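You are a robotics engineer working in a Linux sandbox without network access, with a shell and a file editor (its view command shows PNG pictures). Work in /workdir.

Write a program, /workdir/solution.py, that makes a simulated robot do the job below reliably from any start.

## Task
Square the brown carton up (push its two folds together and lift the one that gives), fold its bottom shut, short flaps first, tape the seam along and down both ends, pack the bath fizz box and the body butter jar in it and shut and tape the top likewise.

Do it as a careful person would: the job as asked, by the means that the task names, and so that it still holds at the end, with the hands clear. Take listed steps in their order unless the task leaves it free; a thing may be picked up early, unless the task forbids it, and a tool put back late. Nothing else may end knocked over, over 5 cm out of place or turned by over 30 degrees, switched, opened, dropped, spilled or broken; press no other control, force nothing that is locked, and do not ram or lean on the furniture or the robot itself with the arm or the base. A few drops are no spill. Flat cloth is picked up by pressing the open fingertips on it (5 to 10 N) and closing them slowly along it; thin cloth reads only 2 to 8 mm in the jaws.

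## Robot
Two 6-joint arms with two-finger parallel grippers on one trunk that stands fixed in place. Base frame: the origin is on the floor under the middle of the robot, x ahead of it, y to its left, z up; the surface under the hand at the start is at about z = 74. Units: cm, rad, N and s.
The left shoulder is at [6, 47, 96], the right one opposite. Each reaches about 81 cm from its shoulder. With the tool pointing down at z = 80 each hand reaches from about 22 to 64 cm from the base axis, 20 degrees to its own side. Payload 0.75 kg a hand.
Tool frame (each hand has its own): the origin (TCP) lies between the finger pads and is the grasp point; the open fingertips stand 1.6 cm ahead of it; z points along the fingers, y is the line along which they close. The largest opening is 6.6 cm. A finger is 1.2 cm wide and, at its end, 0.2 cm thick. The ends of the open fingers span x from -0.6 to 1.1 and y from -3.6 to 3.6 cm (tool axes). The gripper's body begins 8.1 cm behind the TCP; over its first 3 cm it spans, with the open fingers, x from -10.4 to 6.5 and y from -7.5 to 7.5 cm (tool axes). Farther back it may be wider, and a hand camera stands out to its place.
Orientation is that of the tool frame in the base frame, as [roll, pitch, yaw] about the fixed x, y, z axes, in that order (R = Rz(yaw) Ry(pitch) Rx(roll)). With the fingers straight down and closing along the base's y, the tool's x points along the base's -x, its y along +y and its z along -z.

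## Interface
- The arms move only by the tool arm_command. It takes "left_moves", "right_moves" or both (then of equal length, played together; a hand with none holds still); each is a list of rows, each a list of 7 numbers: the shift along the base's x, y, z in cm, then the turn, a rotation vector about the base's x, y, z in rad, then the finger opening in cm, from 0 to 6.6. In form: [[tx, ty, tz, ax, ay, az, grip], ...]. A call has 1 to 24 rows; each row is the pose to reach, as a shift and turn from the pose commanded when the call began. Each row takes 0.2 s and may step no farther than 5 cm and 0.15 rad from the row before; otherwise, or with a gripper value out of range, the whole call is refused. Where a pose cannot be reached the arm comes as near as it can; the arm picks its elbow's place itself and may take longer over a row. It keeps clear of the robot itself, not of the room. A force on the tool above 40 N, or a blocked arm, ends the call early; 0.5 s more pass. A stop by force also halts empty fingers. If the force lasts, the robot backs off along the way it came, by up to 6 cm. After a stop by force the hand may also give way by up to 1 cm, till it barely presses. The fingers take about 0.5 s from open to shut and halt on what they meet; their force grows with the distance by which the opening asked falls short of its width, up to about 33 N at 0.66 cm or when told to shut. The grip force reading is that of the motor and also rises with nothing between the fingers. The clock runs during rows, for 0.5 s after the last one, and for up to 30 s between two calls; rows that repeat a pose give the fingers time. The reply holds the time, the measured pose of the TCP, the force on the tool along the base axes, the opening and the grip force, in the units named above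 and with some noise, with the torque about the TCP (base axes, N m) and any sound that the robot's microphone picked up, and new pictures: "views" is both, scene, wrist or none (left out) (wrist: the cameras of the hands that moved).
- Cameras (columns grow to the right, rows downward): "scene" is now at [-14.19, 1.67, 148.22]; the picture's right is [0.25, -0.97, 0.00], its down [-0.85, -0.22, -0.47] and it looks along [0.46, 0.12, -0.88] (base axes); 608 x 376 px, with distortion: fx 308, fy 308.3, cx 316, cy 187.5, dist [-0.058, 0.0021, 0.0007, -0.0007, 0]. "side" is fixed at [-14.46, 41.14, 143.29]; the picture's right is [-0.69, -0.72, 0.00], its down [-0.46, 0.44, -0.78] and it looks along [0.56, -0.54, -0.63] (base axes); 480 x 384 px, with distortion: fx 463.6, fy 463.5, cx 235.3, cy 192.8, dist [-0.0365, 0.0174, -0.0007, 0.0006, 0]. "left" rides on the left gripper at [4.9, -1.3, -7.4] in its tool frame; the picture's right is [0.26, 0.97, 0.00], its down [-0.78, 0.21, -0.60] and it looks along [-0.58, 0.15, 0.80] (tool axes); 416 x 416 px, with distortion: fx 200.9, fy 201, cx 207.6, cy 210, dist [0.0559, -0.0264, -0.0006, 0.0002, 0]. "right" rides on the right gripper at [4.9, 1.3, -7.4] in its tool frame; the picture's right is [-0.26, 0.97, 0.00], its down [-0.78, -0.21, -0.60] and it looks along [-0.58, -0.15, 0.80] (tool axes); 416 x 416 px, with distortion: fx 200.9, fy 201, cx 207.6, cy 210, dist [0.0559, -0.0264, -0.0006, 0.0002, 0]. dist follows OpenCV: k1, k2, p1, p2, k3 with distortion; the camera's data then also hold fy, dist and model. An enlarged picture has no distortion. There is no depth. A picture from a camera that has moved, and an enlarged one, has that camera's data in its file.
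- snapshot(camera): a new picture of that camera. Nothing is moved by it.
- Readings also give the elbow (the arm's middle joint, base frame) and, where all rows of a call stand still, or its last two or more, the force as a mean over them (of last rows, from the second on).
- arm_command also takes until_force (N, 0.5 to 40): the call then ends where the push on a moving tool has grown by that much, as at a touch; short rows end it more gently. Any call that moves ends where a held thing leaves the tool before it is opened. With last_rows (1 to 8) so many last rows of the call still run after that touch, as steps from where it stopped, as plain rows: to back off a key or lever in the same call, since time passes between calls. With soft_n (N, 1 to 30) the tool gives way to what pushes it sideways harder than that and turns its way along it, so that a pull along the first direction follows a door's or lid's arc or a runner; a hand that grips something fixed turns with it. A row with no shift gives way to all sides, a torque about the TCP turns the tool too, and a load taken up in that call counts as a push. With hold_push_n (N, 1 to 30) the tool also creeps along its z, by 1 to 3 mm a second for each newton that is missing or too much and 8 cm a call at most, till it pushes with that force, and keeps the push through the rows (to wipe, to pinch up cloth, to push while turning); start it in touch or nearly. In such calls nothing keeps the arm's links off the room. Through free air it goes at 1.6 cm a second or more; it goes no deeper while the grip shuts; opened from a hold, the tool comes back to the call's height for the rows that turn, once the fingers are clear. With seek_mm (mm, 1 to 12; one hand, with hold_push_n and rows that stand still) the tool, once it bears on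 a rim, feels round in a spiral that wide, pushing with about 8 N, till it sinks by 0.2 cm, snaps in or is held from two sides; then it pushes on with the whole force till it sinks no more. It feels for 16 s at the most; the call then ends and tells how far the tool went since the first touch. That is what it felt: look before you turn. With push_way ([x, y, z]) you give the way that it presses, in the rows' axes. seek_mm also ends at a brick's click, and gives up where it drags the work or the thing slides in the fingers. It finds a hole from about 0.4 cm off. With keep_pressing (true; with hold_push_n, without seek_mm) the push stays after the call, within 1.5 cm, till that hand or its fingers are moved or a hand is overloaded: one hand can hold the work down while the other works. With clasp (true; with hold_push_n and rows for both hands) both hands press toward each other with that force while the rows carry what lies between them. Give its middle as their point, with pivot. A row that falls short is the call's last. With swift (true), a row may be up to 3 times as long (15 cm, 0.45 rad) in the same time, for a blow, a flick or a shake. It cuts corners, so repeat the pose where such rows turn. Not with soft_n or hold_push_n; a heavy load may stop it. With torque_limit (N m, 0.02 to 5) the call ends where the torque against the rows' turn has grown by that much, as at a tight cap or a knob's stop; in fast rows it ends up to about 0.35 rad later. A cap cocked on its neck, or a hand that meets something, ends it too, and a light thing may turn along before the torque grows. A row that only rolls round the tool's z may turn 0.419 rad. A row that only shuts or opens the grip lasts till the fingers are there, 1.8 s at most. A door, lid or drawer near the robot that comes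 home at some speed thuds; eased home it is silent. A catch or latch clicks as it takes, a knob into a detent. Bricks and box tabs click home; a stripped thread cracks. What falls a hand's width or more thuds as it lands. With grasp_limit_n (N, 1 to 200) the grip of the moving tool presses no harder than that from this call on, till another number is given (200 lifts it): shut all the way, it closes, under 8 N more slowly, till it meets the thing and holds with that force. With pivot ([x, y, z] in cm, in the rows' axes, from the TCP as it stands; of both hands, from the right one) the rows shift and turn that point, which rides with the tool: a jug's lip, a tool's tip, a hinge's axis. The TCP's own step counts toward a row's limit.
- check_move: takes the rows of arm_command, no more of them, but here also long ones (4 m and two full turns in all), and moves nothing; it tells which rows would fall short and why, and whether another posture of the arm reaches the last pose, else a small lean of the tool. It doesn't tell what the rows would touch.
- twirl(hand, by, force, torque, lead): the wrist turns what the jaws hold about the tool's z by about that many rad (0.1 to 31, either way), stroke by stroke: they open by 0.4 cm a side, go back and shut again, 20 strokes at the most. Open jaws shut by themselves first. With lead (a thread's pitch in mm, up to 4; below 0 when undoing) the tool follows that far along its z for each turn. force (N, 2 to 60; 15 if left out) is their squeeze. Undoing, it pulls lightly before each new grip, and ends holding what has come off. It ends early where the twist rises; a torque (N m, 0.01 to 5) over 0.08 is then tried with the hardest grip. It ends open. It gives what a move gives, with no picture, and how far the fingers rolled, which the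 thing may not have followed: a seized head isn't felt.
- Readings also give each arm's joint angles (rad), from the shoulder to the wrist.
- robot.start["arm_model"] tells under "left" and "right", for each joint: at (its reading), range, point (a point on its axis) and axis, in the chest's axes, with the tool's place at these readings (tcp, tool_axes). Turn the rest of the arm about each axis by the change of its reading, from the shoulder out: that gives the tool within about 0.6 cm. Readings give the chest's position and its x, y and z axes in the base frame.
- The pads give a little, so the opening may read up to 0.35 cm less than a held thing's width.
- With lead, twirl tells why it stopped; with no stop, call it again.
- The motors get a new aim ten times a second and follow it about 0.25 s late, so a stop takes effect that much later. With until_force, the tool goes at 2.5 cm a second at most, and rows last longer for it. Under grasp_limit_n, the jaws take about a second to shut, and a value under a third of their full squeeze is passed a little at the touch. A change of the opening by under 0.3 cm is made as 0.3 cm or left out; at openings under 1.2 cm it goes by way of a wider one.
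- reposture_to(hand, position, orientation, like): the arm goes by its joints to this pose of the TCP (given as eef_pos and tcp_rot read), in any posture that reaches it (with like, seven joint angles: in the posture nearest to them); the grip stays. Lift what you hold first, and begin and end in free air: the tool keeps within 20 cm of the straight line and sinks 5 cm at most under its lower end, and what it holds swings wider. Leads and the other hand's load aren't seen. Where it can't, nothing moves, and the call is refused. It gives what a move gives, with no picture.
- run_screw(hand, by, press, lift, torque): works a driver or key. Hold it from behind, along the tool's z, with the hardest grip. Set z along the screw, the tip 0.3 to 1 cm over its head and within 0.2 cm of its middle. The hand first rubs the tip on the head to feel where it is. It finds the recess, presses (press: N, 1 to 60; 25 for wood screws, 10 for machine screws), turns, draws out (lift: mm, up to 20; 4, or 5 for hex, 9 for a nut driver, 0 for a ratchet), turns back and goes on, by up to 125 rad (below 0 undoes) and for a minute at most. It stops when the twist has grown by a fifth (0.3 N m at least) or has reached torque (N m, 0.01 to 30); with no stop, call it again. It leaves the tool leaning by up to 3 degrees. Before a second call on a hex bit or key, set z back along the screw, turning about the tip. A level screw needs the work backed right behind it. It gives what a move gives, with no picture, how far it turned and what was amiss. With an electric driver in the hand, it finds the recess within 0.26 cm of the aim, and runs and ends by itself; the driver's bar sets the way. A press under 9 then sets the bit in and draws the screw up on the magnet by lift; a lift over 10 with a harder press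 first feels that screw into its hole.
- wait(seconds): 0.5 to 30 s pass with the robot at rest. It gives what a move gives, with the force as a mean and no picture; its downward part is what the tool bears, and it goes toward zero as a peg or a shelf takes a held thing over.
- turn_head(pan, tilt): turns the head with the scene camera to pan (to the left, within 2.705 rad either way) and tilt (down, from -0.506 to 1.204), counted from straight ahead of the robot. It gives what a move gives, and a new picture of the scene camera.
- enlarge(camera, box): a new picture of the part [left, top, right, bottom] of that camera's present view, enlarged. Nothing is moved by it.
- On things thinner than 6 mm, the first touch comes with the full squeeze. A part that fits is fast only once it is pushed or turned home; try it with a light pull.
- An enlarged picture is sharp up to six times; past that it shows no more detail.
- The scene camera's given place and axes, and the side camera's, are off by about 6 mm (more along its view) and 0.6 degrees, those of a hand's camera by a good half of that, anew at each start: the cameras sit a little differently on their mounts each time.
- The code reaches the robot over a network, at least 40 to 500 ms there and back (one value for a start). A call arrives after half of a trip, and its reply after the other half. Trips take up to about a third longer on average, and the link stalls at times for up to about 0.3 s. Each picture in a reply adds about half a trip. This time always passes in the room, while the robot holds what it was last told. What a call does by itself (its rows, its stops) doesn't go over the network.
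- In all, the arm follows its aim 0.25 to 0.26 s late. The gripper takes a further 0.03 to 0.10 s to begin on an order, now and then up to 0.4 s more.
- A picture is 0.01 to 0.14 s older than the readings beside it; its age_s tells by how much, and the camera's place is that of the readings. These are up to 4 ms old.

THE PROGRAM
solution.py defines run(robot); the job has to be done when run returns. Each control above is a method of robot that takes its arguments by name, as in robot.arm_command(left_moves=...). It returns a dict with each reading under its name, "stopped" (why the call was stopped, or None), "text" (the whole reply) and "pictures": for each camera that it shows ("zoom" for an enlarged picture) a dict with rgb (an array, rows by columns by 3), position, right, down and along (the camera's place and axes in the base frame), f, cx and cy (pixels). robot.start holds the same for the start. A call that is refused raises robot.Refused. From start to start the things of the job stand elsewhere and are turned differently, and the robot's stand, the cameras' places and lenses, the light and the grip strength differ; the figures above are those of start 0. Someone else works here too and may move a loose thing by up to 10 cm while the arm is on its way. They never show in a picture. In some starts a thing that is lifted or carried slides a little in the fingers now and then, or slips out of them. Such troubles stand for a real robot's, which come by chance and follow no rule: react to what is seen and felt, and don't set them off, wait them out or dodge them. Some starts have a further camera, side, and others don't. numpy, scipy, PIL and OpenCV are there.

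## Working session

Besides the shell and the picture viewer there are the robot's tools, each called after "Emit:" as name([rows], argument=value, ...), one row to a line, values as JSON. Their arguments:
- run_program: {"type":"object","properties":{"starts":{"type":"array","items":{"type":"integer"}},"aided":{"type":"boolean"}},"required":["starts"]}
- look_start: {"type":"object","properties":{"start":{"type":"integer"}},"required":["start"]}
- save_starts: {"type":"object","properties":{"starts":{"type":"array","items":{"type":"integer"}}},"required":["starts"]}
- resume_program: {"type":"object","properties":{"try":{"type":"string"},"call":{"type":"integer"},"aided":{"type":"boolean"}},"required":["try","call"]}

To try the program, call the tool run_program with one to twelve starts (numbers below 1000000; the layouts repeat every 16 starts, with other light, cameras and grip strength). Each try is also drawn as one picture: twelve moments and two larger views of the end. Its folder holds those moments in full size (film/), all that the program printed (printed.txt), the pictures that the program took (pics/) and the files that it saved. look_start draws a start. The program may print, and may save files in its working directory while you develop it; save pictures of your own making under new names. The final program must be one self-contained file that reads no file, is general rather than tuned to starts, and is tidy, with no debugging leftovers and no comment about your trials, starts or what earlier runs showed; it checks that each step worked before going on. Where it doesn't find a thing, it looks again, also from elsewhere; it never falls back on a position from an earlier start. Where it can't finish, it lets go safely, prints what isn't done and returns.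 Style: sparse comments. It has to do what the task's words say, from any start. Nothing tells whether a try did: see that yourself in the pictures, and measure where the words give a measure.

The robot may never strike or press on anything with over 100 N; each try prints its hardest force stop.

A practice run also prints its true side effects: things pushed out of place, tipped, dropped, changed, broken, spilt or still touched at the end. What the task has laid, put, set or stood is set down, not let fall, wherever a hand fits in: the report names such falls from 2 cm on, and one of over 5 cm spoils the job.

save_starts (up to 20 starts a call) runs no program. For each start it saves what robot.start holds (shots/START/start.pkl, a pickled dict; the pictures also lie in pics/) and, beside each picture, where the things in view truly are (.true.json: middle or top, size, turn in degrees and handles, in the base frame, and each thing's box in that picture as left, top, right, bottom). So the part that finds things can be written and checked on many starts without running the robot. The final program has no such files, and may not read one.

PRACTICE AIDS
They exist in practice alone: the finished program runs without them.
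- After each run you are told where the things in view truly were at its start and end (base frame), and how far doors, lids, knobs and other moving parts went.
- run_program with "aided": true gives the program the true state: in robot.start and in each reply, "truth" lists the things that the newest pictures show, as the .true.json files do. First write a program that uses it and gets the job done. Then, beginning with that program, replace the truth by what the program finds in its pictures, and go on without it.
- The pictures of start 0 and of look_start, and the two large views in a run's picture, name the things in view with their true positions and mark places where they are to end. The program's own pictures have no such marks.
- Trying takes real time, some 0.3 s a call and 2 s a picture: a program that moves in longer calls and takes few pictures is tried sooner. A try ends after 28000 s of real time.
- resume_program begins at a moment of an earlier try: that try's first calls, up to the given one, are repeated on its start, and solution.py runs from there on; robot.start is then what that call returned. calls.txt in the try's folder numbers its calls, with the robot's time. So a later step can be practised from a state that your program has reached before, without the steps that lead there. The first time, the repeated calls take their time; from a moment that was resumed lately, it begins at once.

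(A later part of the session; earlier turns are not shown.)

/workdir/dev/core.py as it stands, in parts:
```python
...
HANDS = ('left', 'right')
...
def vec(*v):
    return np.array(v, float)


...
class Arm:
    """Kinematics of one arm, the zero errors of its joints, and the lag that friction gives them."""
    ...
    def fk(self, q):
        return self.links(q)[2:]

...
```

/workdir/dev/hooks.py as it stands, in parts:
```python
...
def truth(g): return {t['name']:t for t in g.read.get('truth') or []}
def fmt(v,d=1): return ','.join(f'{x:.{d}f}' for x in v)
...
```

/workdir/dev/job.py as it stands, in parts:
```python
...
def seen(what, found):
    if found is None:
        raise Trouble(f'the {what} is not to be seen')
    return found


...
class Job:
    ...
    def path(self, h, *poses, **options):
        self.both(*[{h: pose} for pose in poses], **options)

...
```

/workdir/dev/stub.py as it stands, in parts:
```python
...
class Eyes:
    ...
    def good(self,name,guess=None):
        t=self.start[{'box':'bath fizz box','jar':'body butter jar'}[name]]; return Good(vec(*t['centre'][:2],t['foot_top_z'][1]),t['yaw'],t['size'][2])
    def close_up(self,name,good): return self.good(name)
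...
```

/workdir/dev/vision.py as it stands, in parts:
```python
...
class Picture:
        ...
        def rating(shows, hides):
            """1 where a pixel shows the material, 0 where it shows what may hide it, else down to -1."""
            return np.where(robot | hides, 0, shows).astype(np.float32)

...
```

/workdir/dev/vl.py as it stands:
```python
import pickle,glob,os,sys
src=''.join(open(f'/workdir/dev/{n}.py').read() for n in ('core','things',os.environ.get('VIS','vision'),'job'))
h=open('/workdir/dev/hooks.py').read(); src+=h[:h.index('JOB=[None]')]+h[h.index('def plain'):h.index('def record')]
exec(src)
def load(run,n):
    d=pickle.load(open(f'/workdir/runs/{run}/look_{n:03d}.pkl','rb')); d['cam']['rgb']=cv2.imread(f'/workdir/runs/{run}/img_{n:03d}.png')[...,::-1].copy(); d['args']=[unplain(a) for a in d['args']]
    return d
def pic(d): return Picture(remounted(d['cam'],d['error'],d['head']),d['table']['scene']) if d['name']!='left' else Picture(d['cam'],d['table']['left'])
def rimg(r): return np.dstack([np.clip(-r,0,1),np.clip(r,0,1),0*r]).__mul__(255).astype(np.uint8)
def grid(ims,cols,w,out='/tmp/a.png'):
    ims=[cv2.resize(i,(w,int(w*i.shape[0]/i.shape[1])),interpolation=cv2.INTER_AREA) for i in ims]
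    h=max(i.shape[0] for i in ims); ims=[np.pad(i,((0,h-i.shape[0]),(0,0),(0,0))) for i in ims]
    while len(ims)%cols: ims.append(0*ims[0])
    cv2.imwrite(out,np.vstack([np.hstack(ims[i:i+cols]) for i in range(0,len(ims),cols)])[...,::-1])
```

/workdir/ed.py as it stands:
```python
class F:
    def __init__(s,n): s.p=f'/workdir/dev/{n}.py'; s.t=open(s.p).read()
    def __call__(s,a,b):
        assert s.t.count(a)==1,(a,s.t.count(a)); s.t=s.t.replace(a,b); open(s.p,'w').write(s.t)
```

Emit:
run_program(starts=[45,42,34,36,40,46], aided=true)

```text
start 45: the program ran to its end; ended at 609 s after 376 calls; force stops 0; side effects: none; picture: runs/087_start45/film.png
truly, at the start (base frame, cm): brown carton middle [32.7, -9.8, 74.2], turned -60.0 degrees; bath fizz box middle [43.3, 35.2, 77.4], turned -11.0 degrees; brown carton inside top [29.5, -11.7, 81.8], turned -60.0 degrees; body butter jar middle [41.1, 26.4, 77.6], turned -14.0 degrees; brown carton left wall middle [31.1, -7.2, 74.8], turned to 2.0 degrees (shut 90.0, open 0.0); brown carton left bottom flap middle [24.5, -11.1, 74.8], turned to 0.0 degrees (shut 90.0, open 0.0); brown carton front bottom flap middle [25.6, -13.9, 74.2], turned to 0.0 degrees (shut 90.0, open 0.0); brown carton back wall middle [40.2, -22.8, 75.1], turned to 178.0 degrees (shut 90.0, open 0.0); brown carton back bottom flap middle [33.2, -26.9, 75.1], turned to 0.0 degrees (shut 90.0, open 0.0); brown carton left top flap middle [37.8, -3.3, 74.8], turned to 0.0 degrees (shut 90.0, open 0.0); brown carton front top flap middle [39.7, -5.7, 74.2], turned to 0.0 degrees (shut 90.0, open 0.0); brown carton back top flap middle [47.3, -18.7, 75.1], turned to 0.0 degrees (shut 90.0, open 0.0); order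 board middle [42.1, 30.5, 74.4], turned -14.0 degrees; red tape gun middle [41.3, -44.6, 76.9], turned 10.0 degrees
truly, at the end (base frame, cm): brown carton middle [38.9, 2.5, 78.5], turned -18.0 degrees; bath fizz box middle [43.3, 35.2, 77.4], turned -11.0 degrees; brown carton inside top [36.6, -4.8, 74.8], turned -18.0 degrees; body butter jar middle [41.1, 26.4, 77.6], turned -14.0 degrees; order board middle [42.1, 30.5, 74.4], turned -14.0 degrees; brown carton back top flap middle [33.4, -15.0, 85.2], turned to -50.7 degrees (shut 90.0, open 0.0); brown carton front top flap middle [39.7, 5.2, 85.4], turned to -47.5 degrees (shut 90.0, open 0.0); brown carton back wall middle [34.3, -12.2, 78.5], turned to 90.2 degrees (shut 90.0, open 0.0); brown carton left top flap middle [26.4, -1.6, 86.2], turned to 0.1 degrees (shut 90.0, open 0.0); brown carton right top flap middle [46.8, -8.1, 86.2], turned to 0.1 degrees (shut 90.0, open 0.0); red tape gun middle [41.2, -44.7, 76.9], turned 13.0 degrees; brown carton front bottom flap middle [37.7, -1.1, 74.2], turned to 90.2 degrees (shut 90.0, open 0.0); brown carton back bottom flap middle [35.4, -8.5, 74.2], turned to 90.2 degrees (shut 90.0, open 0.0); brown carton left wall middle [26.4, -1.6, 78.5], turned to 89.8 degrees (shut 90.0, open 0.0); brown carton right wall middle [46.8, -8.1, 78.5], turned to 89.8 degrees (shut 90.0, open 0.0); brown carton left bottom flap middle [30.0, -2.8, 74.6], turned to 89.9 degrees (shut 90.0, open 0.0)
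truly, parts that move: brown carton left wall turns from 90 (shut) to 0 (open) degrees: 2 at the start, 2 to 135 on the way, 89.8 at the end; brown carton left bottom flap turns from 90 (shut) to 0 (open) degrees: 0 at the start, 0 to 109.5 on the way, 89.9 at the end; brown carton front bottom flap turns from 90 (shut) to 0 (open) degrees: 0 at the start, -95.3 to 90.3 on the way, 90.2 at the end; brown carton back wall turns from 90 (shut) to 0 (open) degrees: 178 at the start, 45 to 178 on the way, 90.2 at the end; brown carton back bottom flap turns from 90 (shut) to 0 (open) degrees: 0 at the start, -98.4 to 90.7 on the way, 90.2 at the end; brown carton left top flap turns from 90 (shut) to 0 (open) degrees: 0 at the start, 0 to 0.1 on the way, 0.1 at the end; brown carton front top flap turns from 90 (shut) to 0 (open) degrees: 0 at the start, -95.7 to 5.9 on the way, -47.5 at the end; brown carton back top flap turns from 90 (shut) to 0 (open) degrees: 0 at the start, -101.3 to 3 on the way, -50.7 at the end
retry t=554 pack_box the box is not to be seen
retry t=572 pack_box the box is not to be seen
retry t=590 pack_box the box is not to be seen
FAILED in 8 pack_box Trouble('the box is not to be seen')

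start 42: the program ran to its end; ended at 776 s after 496 calls; force stops 0; side effects: none; picture: runs/087_start42/film.png
truly, at the start (base frame, cm): brown carton middle [39.7, -0.7, 74.2], turned -105.0 degrees; bath fizz box middle [43.1, 32.3, 77.4], turned 78.0 degrees; brown carton inside top [36.1, 0.2, 81.8], turned -105.0 degrees; body butter jar middle [51.8, 29.9, 77.6], turned 75.0 degrees; brown carton front bottom flap middle [31.8, 1.4, 74.2], turned to 0.0 degrees (shut 90.0, open 0.0); brown carton left bottom flap middle [33.0, 4.2, 74.8], turned to 0.0 degrees (shut 90.0, open 0.0); brown carton back bottom flap middle [28.0, -13.1, 75.1], turned to 0.0 degrees (shut 90.0, open 0.0); brown carton left wall middle [40.4, 2.2, 74.8], turned to 2.0 degrees (shut 90.0, open 0.0); brown carton back wall middle [35.9, -15.2, 75.1], turned to 178.0 degrees (shut 90.0, open 0.0); brown carton right bottom flap middle [27.6, -16.1, 74.4], turned to -0.0 degrees (shut 90.0, open 0.0); brown carton right wall middle [35.1, -18.1, 74.4], turned to 2.0 degrees (shut 90.0, open 0.0); brown carton left top flap middle [47.9, 0.3, 74.8], turned to 0.0 degrees (shut 90.0, open 0.0); brown carton front top flap middle [47.6, -2.8, 74.2], turned to 0.0 degrees (shut 90.0, open 0.0); brown carton back top flap middle [43.8, -17.3, 75.1], turned to 0.0 degrees (shut 90.0, open 0.0); brown carton right top flap middle [42.6, -20.1, 74.4], turned to -0.0 degrees (shut 90.0, open 0.0); order board middle [47.7, 31.0, 74.4], turned 75.0 degrees
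truly, at the end (base frame, cm): bath fizz box middle [33.4, -5.9, 77.2], turned 166.0 degrees; brown carton inside top [37.3, -4.5, 74.8], turned -12.0 degrees; body butter jar middle [44.5, -4.4, 77.4], turned 22.0 degrees; brown carton front top flap middle [38.2, -0.7, 82.8], turned to 90.3 degrees (shut 90.0, open 0.0); brown carton left top flap middle [30.5, -3.1, 82.4], turned to 90.0 degrees (shut 90.0, open 0.0); red tape gun middle [45.6, -43.1, 76.9], turned 11.0 degrees; brown carton left wall middle [26.8, -2.2, 78.5], turned to 90.6 degrees (shut 90.0, open 0.0); brown carton back top flap middle [36.4, -8.3, 82.8], turned to 90.1 degrees (shut 90.0, open 0.0); brown carton right top flap middle [44.0, -5.9, 82.4], turned to 90.0 degrees (shut 90.0, open 0.0); order board middle [47.7, 31.0, 74.4], turned 75.0 degrees; brown carton left bottom flap middle [30.5, -3.1, 74.5], turned to 89.7 degrees (shut 90.0, open 0.0); brown carton front bottom flap middle [38.2, -0.7, 74.2], turned to 90.0 degrees (shut 90.0, open 0.0); brown carton back wall middle [35.5, -12.0, 78.5], turned to 89.4 degrees (shut 90.0, open 0.0); brown carton right wall middle [47.7, -6.8, 78.5], turned to 90.6 degrees (shut 90.0, open 0.0); brown carton back bottom flap middle [36.4, -8.3, 74.2], turned to 90.0 degrees (shut 90.0, open 0.0); brown carton right bottom flap middle [44.0, -5.9, 74.5], turned to 89.7 degrees (shut 90.0, open 0.0)
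truly, parts that move: brown carton front bottom flap turns from 90 (shut) to 0 (open) degrees: 0 at the start, -100.3 to 90.3 on the way, 90 at the end; brown carton left bottom flap turns from 90 (shut) to 0 (open) degrees: 0 at the start, 0 to 107.3 on the way, 89.7 at the end; brown carton back bottom flap turns from 90 (shut) to 0 (open) degrees: 0 at the start, -97.5 to 91.2 on the way, 90 at the end; brown carton left wall turns from 90 (shut) to 0 (open) degrees: 2 at the start, 2 to 135 on the way, 90.6 at the end; brown carton back wall turns from 90 (shut) to 0 (open) degrees: 178 at the start, 45 to 178 on the way, 89.4 at the end; brown carton right bottom flap turns from 90 (shut) to 0 (open) degrees: -0 at the start, -0 to 106.8 on the way, 89.7 at the end; brown carton right wall turns from 90 (shut) to 0 (open) degrees: 2 at the start, 2 to 135 on the way, 90.6 at the end; brown carton left top flap turns from 90 (shut) to 0 (open) degrees: 0 at the start, -0.1 to 105.4 on the way, 90 at the end
done

start 34: the program ran to its end; ended at 855 s after 506 calls; force stops 0; side effects: none; picture: runs/087_start34/film.png
truly, at the start (base frame, cm): brown carton middle [33.7, -7.3, 74.2], turned -97.0 degrees; bath fizz box middle [45.5, 19.2, 77.4], turned -84.0 degrees; brown carton inside top [30.0, -6.8, 81.8], turned -97.0 degrees; body butter jar middle [36.4, 18.8, 77.6], turned -87.0 degrees; order board middle [40.7, 19.0, 74.4], turned -87.0 degrees; brown carton left wall middle [34.1, -4.3, 74.8], turned to 2.0 degrees (shut 90.0, open 0.0); brown carton left top flap middle [41.7, -5.2, 74.8], turned to 0.0 degrees (shut 90.0, open 0.0); brown carton left bottom flap middle [26.4, -3.3, 74.8], turned to 0.0 degrees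 (shut 90.0, open 0.0); brown carton front top flap middle [41.8, -8.3, 74.2], turned to 0.0 degrees (shut 90.0, open 0.0); brown carton front bottom flap middle [25.6, -6.3, 74.2], turned to 0.0 degrees (shut 90.0, open 0.0); brown carton back wall middle [31.8, -22.1, 75.1], turned to 178.0 degrees (shut 90.0, open 0.0); brown carton back top flap middle [39.9, -23.2, 75.1], turned to 0.0 degrees (shut 90.0, open 0.0); brown carton back bottom flap middle [23.8, -21.1, 75.1], turned to 0.0 degrees (shut 90.0, open 0.0); carton leaflet middle [72.0, -5.1, 87.3], turned -105.0 degrees
truly, at the end (base frame, cm): brown carton middle [39.7, 2.6, 78.5], turned -13.0 degrees; bath fizz box middle [34.5, -6.0, 77.2], turned -14.0 degrees; brown carton inside top [37.9, -4.8, 74.8], turned -13.0 degrees; body butter jar middle [45.3, -4.9, 77.4], turned -118.0 degrees; red tape gun middle [40.4, -48.5, 76.9], turned 9.0 degrees; brown carton front top flap middle [38.8, -1.1, 82.8], turned to 90.3 degrees (shut 90.0, open 0.0); brown carton left top flap middle [30.9, -3.3, 82.4], turned to 90.0 degrees (shut 90.0, open 0.0); order board middle [40.7, 19.0, 74.4], turned -87.0 degrees; brown carton left wall middle [27.2, -2.3, 78.5], turned to 92.2 degrees (shut 90.0, open 0.0); brown carton back top flap middle [36.4, -8.4, 82.8], turned to 90.3 degrees (shut 90.0, open 0.0); brown carton right top flap middle [44.3, -6.2, 82.4], turned to 90.0 degrees (shut 90.0, open 0.0); brown carton left bottom flap middle [30.9, -3.3, 74.5], turned to 89.7 degrees (shut 90.0, open 0.0); brown carton front bottom flap middle [38.8, -1.1, 74.2], turned to 90.0 degrees (shut 90.0, open 0.0); brown carton back wall middle [35.5, -12.2, 78.5], turned to 87.8 degrees (shut 90.0, open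 0.0); brown carton right wall middle [48.0, -7.2, 78.5], turned to 92.2 degrees (shut 90.0, open 0.0); brown carton back bottom flap middle [36.4, -8.4, 74.2], turned to 90.0 degrees (shut 90.0, open 0.0)
truly, parts that move: brown carton left wall turns from 90 (shut) to 0 (open) degrees: 2 at the start, 2 to 135 on the way, 92.2 at the end; brown carton left top flap turns from 90 (shut) to 0 (open) degrees: 0 at the start, 0 to 107.5 on the way, 90 at the end; brown carton left bottom flap turns from 90 (shut) to 0 (open) degrees: 0 at the start, 0 to 105.8 on the way, 89.7 at the end; brown carton front top flap turns from 90 (shut) to 0 (open) degrees: 0 at the start, -101 to 90.3 on the way, 90.3 at the end; brown carton front bottom flap turns from 90 (shut) to 0 (open) degrees: 0 at the start, -100.1 to 90.3 on the way, 90 at the end; brown carton back wall turns from 90 (shut) to 0 (open) degrees: 178 at the start, 45 to 178 on the way, 87.8 at the end; brown carton back top flap turns from 90 (shut) to 0 (open) degrees: 0 at the start, -96.1 to 90.7 on the way, 90.3 at the end; brown carton back bottom flap turns from 90 (shut) to 0 (open) degrees: 0 at the start, -96.2 to 90.6 on the way, 90 at the end
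done

start 36: the program ran to its end; ended at 865 s after 527 calls; force stops 0; side effects: none; picture: runs/087_start36/film.png
truly, at the start (base frame, cm): brown carton middle [31.4, -13.0, 74.2], turned -90.0 degrees; bath fizz box middle [39.8, 18.5, 77.4], turned -87.0 degrees; brown carton inside top [27.7, -13.0, 81.8], turned -90.0 degrees; body butter jar middle [30.7, 18.5, 77.6], turned -90.0 degrees; order board middle [35.0, 18.5, 74.4], turned -90.0 degrees; brown carton left wall middle [31.4, -10.0, 74.8], turned to 2.0 degrees (shut 90.0, open 0.0); brown carton back wall middle [31.4, -28.0, 75.1], turned to 178.0 degrees (shut 90.0, open 0.0); brown carton left bottom flap middle [23.7, -10.0, 74.8], turned to 0.0 degrees (shut 90.0, open 0.0); brown carton left top flap middle [39.2, -10.0, 74.8], turned to 0.0 degrees (shut 90.0, open 0.0); brown carton front bottom flap middle [23.3, -13.0, 74.2], turned to 0.0 degrees (shut 90.0, open 0.0); brown carton front top flap middle [39.6, -13.0, 74.2], turned to 0.0 degrees (shut 90.0, open 0.0); brown carton back bottom flap middle [23.3, -28.0, 75.1], turned to 0.0 degrees (shut 90.0, open 0.0); brown carton back top flap middle [39.6, -28.0, 75.1], turned to 0.0 degrees (shut 90.0, open 0.0); red tape gun middle [36.0, -48.0, 76.9], turned 10.0 degrees
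truly, at the end (base frame, cm): brown carton middle [38.6, 1.7, 78.5], turned -13.0 degrees; bath fizz box middle [33.0, -7.4, 77.2], turned -12.0 degrees; brown carton inside top [36.8, -5.7, 74.8], turned -13.0 degrees; body butter jar middle [44.5, -5.7, 77.4], turned -114.0 degrees; red tape gun middle [36.1, -47.7, 76.9], turned 9.0 degrees; order board middle [35.0, 18.5, 74.4], turned -90.0 degrees; brown carton front top flap middle [37.7, -2.0, 82.8], turned to 90.3 degrees (shut 90.0, open 0.0); brown carton left top flap middle [30.2, -4.1, 82.4], turned to 90.0 degrees (shut 90.0, open 0.0); brown carton left wall middle [26.4, -3.3, 78.5], turned to 89.3 degrees (shut 90.0, open 0.0); brown carton back top flap middle [36.0, -9.5, 82.8], turned to 90.2 degrees (shut 90.0, open 0.0); brown carton right top flap middle [43.5, -7.4, 82.4], turned to 90.0 degrees (shut 90.0, open 0.0); brown carton left bottom flap middle [30.2, -4.1, 74.5], turned to 89.7 degrees (shut 90.0, open 0.0); brown carton front bottom flap middle [37.7, -2.0, 74.2], turned to 90.0 degrees (shut 90.0, open 0.0)
truly, parts that move: brown carton left wall turns from 90 (shut) to 0 (open) degrees: 2 at the start, 2 to 135 on the way, 89.3 at the end; brown carton back wall turns from 90 (shut) to 0 (open) degrees: 178 at the start, 45 to 178 on the way, 90.7 at the end; brown carton left bottom flap turns from 90 (shut) to 0 (open) degrees: 0 at the start, 0 to 103.7 on the way, 89.7 at the end; brown carton left top flap turns from 90 (shut) to 0 (open) degrees: 0 at the start, -1.5 to 103 on the way, 90 at the end; brown carton front bottom flap turns from 90 (shut) to 0 (open) degrees: 0 at the start, -92.9 to 90.3 on the way, 90 at the end; brown carton front top flap turns from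 90 (shut) to 0 (open) degrees: 0 at the start, -93.7 to 90.3 on the way, 90.3 at the end; brown carton back bottom flap turns from 90 (shut) to 0 (open) degrees: 0 at the start, -99.8 to 90.5 on the way, 90 at the end; brown carton back top flap turns from 90 (shut) to 0 (open) degrees: 0 at the start, -99.2 to 90.6 on the way, 90.2 at the end
done

start 40: the program ran to its end; ended at 987 s after 517 calls; force stops 0; side effects: none; picture: runs/087_start40/film.png
truly, at the start (base frame, cm): brown carton middle [37.6, -7.6, 74.2], turned 17.0 degrees; bath fizz box middle [44.8, 20.8, 77.4], turned -92.0 degrees; brown carton inside top [38.6, -11.2, 81.8], turned 17.0 degrees; body butter jar middle [35.8, 21.7, 77.6], turned -95.0 degrees; order board middle [40.0, 21.3, 74.4], turned -95.0 degrees; brown carton back top flap middle [49.6, 4.5, 75.1], turned to 0.0 degrees (shut 90.0, open 0.0); brown carton front top flap middle [35.2, 0.1, 74.2], turned to 0.0 degrees (shut 90.0, open 0.0); brown carton left top flap middle [32.5, -1.1, 74.8], turned to 0.0 degrees (shut 90.0, open 0.0); brown carton back wall middle [51.9, -3.3, 75.1], turned to 178.0 degrees (shut 90.0, open 0.0); brown carton left wall middle [34.7, -8.5, 74.8], turned to 2.0 degrees (shut 90.0, open 0.0); brown carton left bottom flap middle [36.9, -15.9, 74.8], turned to 0.0 degrees (shut 90.0, open 0.0); brown carton front bottom flap middle [39.9, -15.4, 74.2], turned to 0.0 degrees (shut 90.0, open 0.0); brown carton back bottom flap middle [54.3, -11.1, 75.1], turned to 0.0 degrees (shut 90.0, open 0.0)
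truly, at the end (base frame, cm): brown carton middle [39.8, 2.7, 78.5], turned -16.0 degrees; bath fizz box middle [34.7, -5.7, 77.2], turned -19.0 degrees; brown carton inside top [37.7, -4.6, 74.8], turned -16.0 degrees; body butter jar middle [45.3, -5.3, 77.4], turned -133.0 degrees; red tape gun middle [40.9, -47.9, 76.9], turned 13.0 degrees; brown carton left top flap middle [31.0, -2.7, 82.4], turned to 89.9 degrees (shut 90.0, open 0.0); brown carton front top flap middle [38.8, -0.9, 82.8], turned to 90.2 degrees (shut 90.0, open 0.0); order board middle [40.0, 21.3, 74.4], turned -95.0 degrees; brown carton left wall middle [27.3, -1.6, 78.5], turned to 90.8 degrees (shut 90.0, open 0.0); brown carton back top flap middle [36.4, -8.3, 82.8], turned to 89.7 degrees (shut 90.0, open 0.0); brown carton right top flap middle [44.2, -6.5, 82.4], turned to 89.9 degrees (shut 90.0, open 0.0); brown carton left bottom flap middle [31.0, -2.7, 74.5], turned to 89.7 degrees (shut 90.0, open 0.0); brown carton front bottom flap middle [38.8, -0.9, 74.2], turned to 90.0 degrees (shut 90.0, open 0.0); brown carton back wall middle [35.3, -11.9, 78.5], turned to 89.2 degrees (shut 90.0, open 0.0); brown carton back bottom flap middle [36.4, -8.3, 74.2], turned to 90.0 degrees (shut 90.0, open 0.0); brown carton right wall middle [47.8, -7.6, 78.5], turned to 90.8 degrees (shut 90.0, open 0.0)
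truly, parts that move: brown carton back top flap turns from 90 (shut) to 0 (open) degrees: 0 at the start, -103.3 to 90.9 on the way, 89.7 at the end; brown carton front top flap turns from 90 (shut) to 0 (open) degrees: 0 at the start, -97.9 to 90.2 on the way, 90.2 at the end; brown carton left top flap turns from 90 (shut) to 0 (open) degrees: 0 at the start, 0 to 102.8 on the way, 89.9 at the end; brown carton back wall turns from 90 (shut) to 0 (open) degrees: 178 at the start, 45 to 178 on the way, 89.2 at the end; brown carton left wall turns from 90 (shut) to 0 (open) degrees: 2 at the start, 2 to 135 on the way, 90.8 at the end; brown carton left bottom flap turns from 90 (shut) to 0 (open) degrees: 0 at the start, 0 to 106 on the way, 89.7 at the end; brown carton front bottom flap turns from 90 (shut) to 0 (open) degrees: 0 at the start, -97.9 to 90.3 on the way, 90 at the end; brown carton back bottom flap turns from 90 (shut) to 0 (open) degrees: 0 at the start, -101.8 to 90.8 on the way, 90 at the end
done

start 46: the program ran to its end; ended at 851 s after 559 calls; force stops 0; side effects: none; picture: runs/087_start46/film.png
truly, at the start (base frame, cm): brown carton middle [34.1, -15.3, 74.2], turned -90.0 degrees; bath fizz box middle [39.2, 14.0, 77.4], turned 94.0 degrees; brown carton inside top [30.4, -15.3, 81.8], turned -90.0 degrees; body butter jar middle [48.3, 14.2, 77.6], turned 91.0 degrees; brown carton back top flap middle [42.2, -30.3, 75.1], turned to 0.0 degrees (shut 90.0, open 0.0); brown carton back wall middle [34.1, -30.3, 75.1], turned to 178.0 degrees (shut 90.0, open 0.0); brown carton front top flap middle [42.2, -15.3, 74.2], turned to 0.0 degrees (shut 90.0, open 0.0); brown carton left top flap middle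 [41.8, -12.3, 74.8], turned to 0.0 degrees (shut 90.0, open 0.0); brown carton left wall middle [34.1, -12.3, 74.8], turned to 2.0 degrees (shut 90.0, open 0.0); brown carton back bottom flap middle [25.9, -30.3, 75.1], turned to 0.0 degrees (shut 90.0, open 0.0); brown carton front bottom flap middle [25.9, -15.3, 74.2], turned to 0.0 degrees (shut 90.0, open 0.0); brown carton left bottom flap middle [26.3, -12.3, 74.8], turned to 0.0 degrees (shut 90.0, open 0.0); order board middle [44.0, 14.1, 74.4], turned 91.0 degrees; red tape gun middle [41.0, -58.0, 76.9], turned 10.0 degrees
truly, at the end (base frame, cm): brown carton middle [38.8, 3.5, 78.5], turned -14.0 degrees; bath fizz box middle [33.5, -5.1, 77.2], turned 164.0 degrees; brown carton inside top [36.9, -4.0, 74.8], turned -14.0 degrees; body butter jar middle [44.7, -4.5, 77.4], turned 51.0 degrees; red tape gun middle [41.0, -57.7, 76.9], turned 11.0 degrees; brown carton front top flap middle [37.9, -0.2, 82.8], turned to 90.3 degrees (shut 90.0, open 0.0); brown carton left top flap middle [30.3, -2.2, 82.4], turned to 90.0 degrees (shut 90.0, open 0.0); brown carton left wall middle [26.6, -1.4, 78.5], turned to 89.2 degrees (shut 90.0, open 0.0); order board middle [44.0, 14.1, 74.4], turned 91.0 degrees; brown carton back top flap middle [36.1, -7.8, 82.8], turned to 90.2 degrees (shut 90.0, open 0.0); brown carton right top flap middle [43.6, -5.8, 82.4], turned to 90.0 degrees (shut 90.0, open 0.0); brown carton left bottom flap middle [30.3, -2.2, 74.5], turned to 89.7 degrees (shut 90.0, open 0.0); brown carton front bottom flap middle [37.9, -0.2, 74.2], turned to 90.0 degrees (shut 90.0, open 0.0); brown carton back wall middle [35.2, -11.5, 78.5], turned to 90.8 degrees (shut 90.0, open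 0.0); brown carton right wall middle [47.3, -6.7, 78.5], turned to 89.2 degrees (shut 90.0, open 0.0); brown carton back bottom flap middle [36.1, -7.8, 74.2], turned to 90.0 degrees (shut 90.0, open 0.0)
truly, parts that move: brown carton back top flap turns from 90 (shut) to 0 (open) degrees: 0 at the start, -99.2 to 90.4 on the way, 90.2 at the end; brown carton back wall turns from 90 (shut) to 0 (open) degrees: 178 at the start, 45 to 178 on the way, 90.8 at the end; brown carton front top flap turns from 90 (shut) to 0 (open) degrees: 0 at the start, -96.3 to 90.3 on the way, 90.3 at the end; brown carton left top flap turns from 90 (shut) to 0 (open) degrees: 0 at the start, -0.5 to 102.4 on the way, 90 at the end; brown carton left wall turns from 90 (shut) to 0 (open) degrees: 2 at the start, 2 to 135 on the way, 89.2 at the end; brown carton back bottom flap turns from 90 (shut) to 0 (open) degrees: 0 at the start, -97.9 to 90.8 on the way, 90 at the end; brown carton front bottom flap turns from 90 (shut) to 0 (open) degrees: 0 at the start, -95.4 to 90.1 on the way, 90 at the end; brown carton left bottom flap turns from 90 (shut) to 0 (open) degrees: 0 at the start, 0 to 103.7 on the way, 89.7 at the end
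done
```

```bash
cd /workdir; cp dev/job.py dev/job_087.py; cp dev/vision.py dev/vision_087.py; cp dev/core.py dev/core_087.py; grep -h ZERO runs/087*/log.txt | paste - - ; grep -h "SEE \(good\|close\)" runs/087_start45/log.txt; grep -h "SEE close" runs/087_start{42,34,36,40,46}/log.txt; cd dev; cat > t1.py <<'E'
from vl import *
ims=[]
for run in('087_start45','087_start42'):
  N=len(glob.glob(f'/workdir/runs/{run}/look_*')); k=0
  for n in range(N):
    d=pickle.load(open(f'/workdir/runs/{run}/look_{n:03d}.pkl','rb'))
    if d['name']!='left' or k>1: continue
    d=load(run,n); k+=1; print(n,d['table'])
    ims+=[d['cam']['rgb']]
    if d['table']: ims+=[rimg(pic(d).rating['box'])]
grid(ims,3,400)
E
python3 t1.py
```

```text
ZERO 1.5,0.1,-0.6,-3.6,1.0,-0.0	ZERO res 0.07 0.04 0.05 0.10 0.04 0.10 0.04 0.03
ZERO 2.0,0.1,0.8,-2.6,-3.1,0.0	ZERO res 0.23 0.39 0.22 0.36 0.10 0.07 0.45 0.05
ZERO -0.4,-0.2,1.1,1.7,-2.2,0.0	ZERO res - 0.64 0.07 0.07 0.10 0.15 0.10 0.09
ZERO -1.3,-0.0,-0.2,2.2,1.4,-0.0	ZERO res 0.13 0.15 0.06 0.09 0.06 0.05 0.05 0.15
ZERO 1.9,1.3,-1.7,-4.5,1.3,0.0	ZERO res 0.10 0.21 0.17 0.09 0.00 0.10 0.21 0.07
ZERO -1.5,-0.8,-0.1,3.4,1.8,0.0	ZERO res 0.13 0.09 0.33 0.09 0.20 0.03 0.20 0.06
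ZERO -0.6,-0.2,-0.5,0.5,2.2,-0.0	ZERO res 0.19 0.11 0.04 0.02 0.07 0.10 0.12 0.07
ZERO 0.4,-0.1,0.2,-0.2,-0.8,0.0	ZERO res 0.08 0.12 0.08 0.08 0.06 0.05 0.07 0.12
ZERO 0.4,0.6,-0.6,-0.2,-0.6,-0.0	ZERO res 0.03 0.18 0.07 0.02 0.06 0.05 0.02 0.07
ZERO -1.7,-1.7,1.8,4.8,-1.0,0.0	ZERO res 0.08 0.09 0.46 0.07 0.23 0.19 0.27 0.08
ZERO 0.2,0.5,-0.0,0.3,-0.8,0.0	ZERO res 0.04 - 0.20 0.01 0.03 0.04 0.15 0.04
ZERO -1.4,-1.3,1.3,3.1,-0.8,-0.0	ZERO res 0.07 0.18 0.18 0.09 0.07 0.03 0.21 0.07
SEE good survey:2  err -0.0,-0.2,0.0 m=0.86,0.00,0.01
SEE good survey:2  err 0.1,-0.2,0.0 m=0.57,0.00,0.00
SEE good pack:17  err -0.0,-0.2,0.0 m=0.86,0.00,0.00
SEE close_up pick:10 NONE err  m=0.01,0.96,0.02
SEE good pack:17  err -0.0,-0.2,0.0 m=0.86,0.00,0.00
SEE close_up pick:10 NONE err  m=0.03,0.95,0.03
SEE good pack:17  err -0.0,-0.2,0.0 m=0.86,0.00,0.00
SEE close_up pick:10 NONE err  m=0.01,0.97,0.02
SEE good pack:17  err -0.0,-0.2,0.0 m=0.86,0.00,0.00
SEE close_up pick:10 NONE err  m=0.00,1.00,0.00
SEE close_up pick:10  err -0.5,0.1,0.5 m=0.96,0.00,0.00
SEE close_up pick:10  err 0.6,0.7,0.0 m=0.95,0.00,0.00
SEE close_up pick:10  err -0.1,0.3,0.8 m=0.90,0.03,0.00
SEE close_up pick:10  err -0.2,0.2,0.2 m=0.64,0.00,0.01
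SEE close_up pick:10  err 0.2,0.6,-0.1 m=0.94,0.00,0.00
SEE close_up pick:10  err 0.2,0.5,-0.2 m=0.49,0.00,0.00
SEE close_up pick:10  err -0.2,-0.1,0.6 m=0.95,0.00,0.00
SEE close_up pick:10  err -0.3,-0.8,0.0 m=0.67,0.00,0.01
SEE close_up pick:10  err -0.2,-0.1,-0.2 m=0.95,0.00,0.00
SEE close_up pick:10  err 0.1,-0.2,-0.6 m=0.76,0.01,0.00
4 None
71 {'scene': array([5.24, 5.28, 5.06], dtype=float32), 'left': array([5.56, 5.56, 5.54], dtype=float32)}
4 None
73 {'scene': array([5.45, 5.56, 5.42], dtype=float32), 'left': array([5.37, 5.43, 5.27], dtype=float32)}
```

View /tmp/a.png

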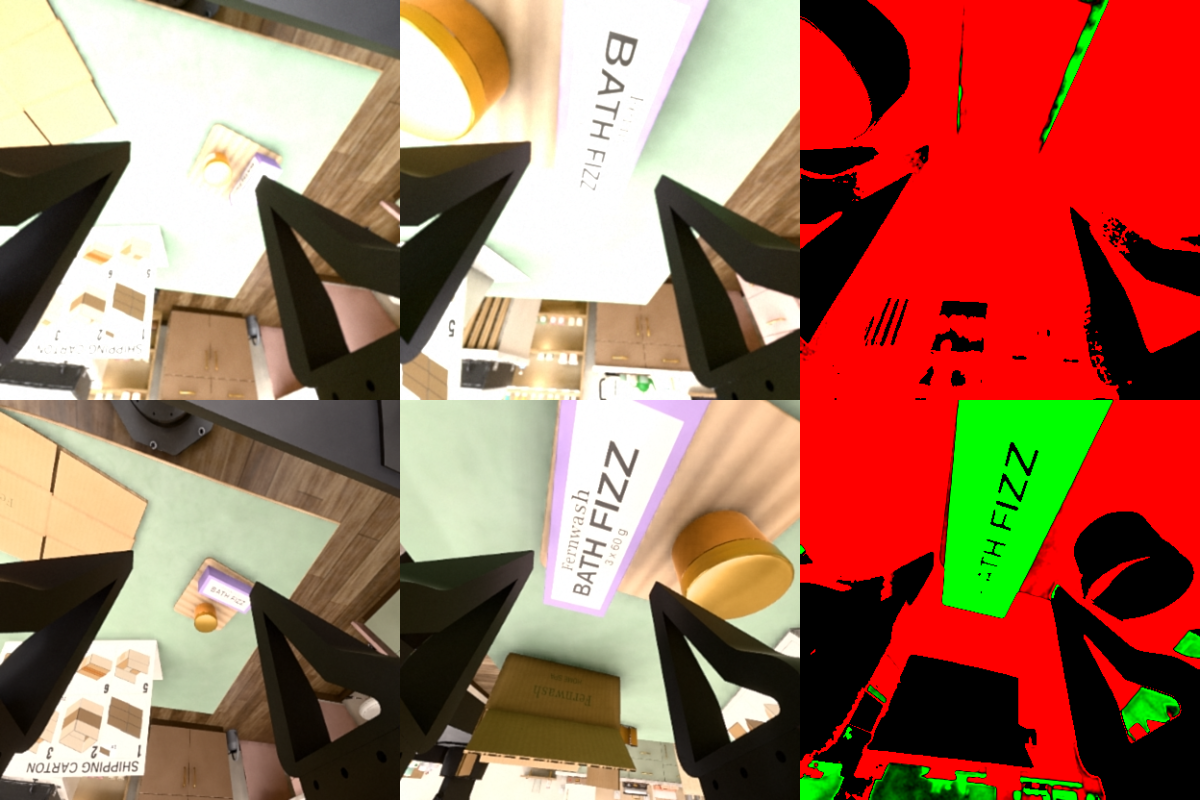

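```bash
cd /workdir/dev; cat > pk.py <<'E'
from vl import *
st=pickle.load(open('/workdir/shots/0/start.pkl','rb')); A=Arm(st,'left')
for run in sorted(glob.glob(f'/workdir/runs/{sys.argv[1]}*')):
    log=open(run+'/log.txt').read(); A.zero=np.radians([float(x) for x in re.search(r'ZERO (\S+)',log).group(1).split(',')])
    cu=[vec(*map(float,m.split(','))) for m in re.findall(r'SEE close_up \S+  err (\S+)',log)]; gd=[vec(*map(float,m.split(','))) for m in re.findall(r'SEE good pack\S+  err (\S+)',log)]
    L=[json.loads(l) for l in open(run+'/truth.jsonl')]; k=0
    for a,b in zip(L,L[1:]):
        if a['tag'].startswith('pick') and b['tag'].startswith('pick') and b['r']['left_eef_pos'][2]>95 and a['r']['left_eef_pos'][2]<85:
            n=('bath fizz box','body butter jar')[k%2]; T={t['name']:t for t in a['truth']}; T2={t['name']:t for t in b['truth']}
            p,R=A.fk(np.array(a['r']['left_joint angles'])[A.used]); y=R[:,1]; e=(vec(*T[n]['centre'])-p)@y if n in T else np.nan
            print(run[-11:],n[-3:],f"true hand-read {e:.2f} | head only {e-gd[k]@y*-1:.2f} close-up {e+cu[k]@y if k<len(cu) else np.nan:.2f}"); k+=1
E
python3 pk.py 087
```

```text
087_start34 box true hand-read 0.10 | head only 0.10 close-up 0.02
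087_start34 jar true hand-read -0.06 | head only 0.00 close-up 0.19
087_start36 box true hand-read -0.11 | head only -0.11 close-up 0.13
087_start36 jar true hand-read -0.26 | head only -0.24 close-up 0.20
087_start40 box true hand-read 0.12 | head only 0.13 close-up -0.08
087_start40 jar true hand-read 0.47 | head only 0.25 close-up -0.19
087_start42 box true hand-read 0.27 | head only 0.19 close-up -0.24
087_start42 jar true hand-read -0.42 | head only -0.43 close-up -0.25
087_start46 box true hand-read 0.09 | head only 0.09 close-up -0.11
087_start46 jar true hand-read 0.36 | head only 0.25 close-up 0.14
```

```bash
cd /workdir; cat > /tmp/e.py <<'E'
import sys; sys.path.insert(0,'/workdir')
from ed import F
rep=F('job')
rep('''        error = seen(name, self.eyes.close_up(name, good)).top - good.top
''','''        error = 0.7 * (self.close_up(name, good).top - good.top)
''')
rep('''    def pick(self, name''','''    def close_up(self, name, good):
        """If the hand's camera misses a thing which the head has since seen in the same place, it is dazzled."""
        close = self.eyes.close_up(name, good)
        if close is None and self.missed and np.linalg.norm(self.missed.top - good.top) < 0.7:
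            return good
        self.missed = None if close else good
        return seen(name, close)

    def pick(self, name''')
rep('self.held = self.picked_at = None','self.held = self.picked_at = self.missed = None')
rep=F('vision')
rep('np.linalg.norm(found[:2] - guess.top[:2]) < 2.5','np.linalg.norm(found[:2] - guess.top[:2]) < 1.5')
E
python3 /tmp/e.py; cd dev; cat > td.py <<'E'
from vl import *
st=pickle.load(open('/workdir/shots/0/start.pkl','rb')); AR={h:Arm(st,h) for h in HANDS}
for run in sorted(glob.glob(f'/workdir/runs/{sys.argv[1]}*')):
    Z0=[np.radians([float(x) for x in m.split(',')]) for m in re.findall(r'ZERO ([-\d]\S+)',open(run+'/log.txt').read())]
    L=[json.loads(l) for l in open(run+'/truth.jsonl')]
    a=[a for a,b in zip(L,L[1:]) if a['tag'].startswith('touch') and not b['tag'].startswith('touch')][0]; o=run[-11:]
    for h,z0 in zip(HANDS,Z0):
        q=np.array(a['r'][h+'_joint angles'])[AR[h].used]; z=lambda q:(lambda p,R:(p+1.6*R[:,2])[2]-74)(*AR[h].fk(q)); o+=f" | {h} {z(q):.2f} -> {z(q+z0):.2f} F{a['r'][h+'_force'][2]:.0f}"
    d=pickle.load(open(run+'/look_008.pkl','rb')); print(o,'cam',fmt(d['error'],2))
E
python3 td.py 087; for r in 081 086; do for s in 34 36 45 46; do [ -d ../runs/${r}_start$s ] && python3 -c "
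import pickle,numpy as np;print('$r $s',pickle.load(open('../runs/${r}_start$s/look_008.pkl','rb'))['error'].round(2))"; done; done; cd ..; for s in 34 36 40 45 46; do echo $s $(grep -h "SEE \(flat\|gun \|good\)" runs/087_start$s/log.txt | head -4 | grep -o "err \S*"); done
```

```text
087_start34 | left 0.68 -> 0.56 F11 | right 0.24 -> 0.13 F17 cam -0.16,0.43,-0.13,0.35,0.28,0.22
087_start36 | left -0.05 -> -0.13 F9 | right 0.59 -> 0.63 F20 cam 0.30,0.44,-0.32,-0.29,0.21,-0.48
087_start40 | left 0.95 -> 0.23 F9 | right 0.38 -> 0.86 F16 cam 0.74,0.54,-0.99,-0.10,0.03,-0.78
087_start42 | left 0.21 -> 0.52 F9 | right 0.29 -> 0.33 F12 cam 0.10,0.25,0.57,0.10,-1.22,0.74
087_start45 | left 0.26 -> 0.06 F11 | right -0.19 -> 0.69 F13 cam -0.02,0.51,0.49,-0.71,-1.19,-0.31
087_start46 | left 1.75 -> 1.35 F5 | right -0.03 -> 0.60 F14 cam -0.21,-0.02,0.79,-1.14,-0.33,0.35
081 36 [ 0.31  0.44 -0.32 -0.29  0.2  -0.48]
081 45 [-0.04  0.5   0.48 -0.72 -1.16 -0.31]
081 46 [-0.17 -0.    0.78 -1.12 -0.36  0.37]
086 34 [-0.16  0.43 -0.13  0.35  0.28  0.22]
086 36 [ 0.27  0.45 -0.33 -0.28  0.23 -0.48]
086 45 [-0.02  0.51  0.49 -0.71 -1.19 -0.31]
086 46 [-0.21 -0.02  0.79 -1.14 -0.32  0.34]
34 err -0.0,0.0,0.0 err 0.2,0.1,0.0 err 0.1,0.1,0.0,-0.3 err 0.3,-0.2,2.0
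36 err -0.0,-0.1,0.0 err -0.0,-0.0,0.0 err 0.1,0.1,-0.0,-0.2 err 0.4,-0.3,1.3
40 err -0.0,-0.2,0.0 err 0.1,-0.2,0.0 err 0.0,-0.0,-0.0,-0.2 err 0.4,-0.0,-0.3
45 err -0.0,-0.2,0.0 err 0.1,-0.2,0.0 err -0.0,0.0,0.0,-0.0 err 0.1,-0.5,0.6
46 err -0.0,-0.2,0.0 err -0.1,-0.2,0.0 err -0.1,0.1,-0.0,-0.4 err -0.1,-0.4,1.0
```

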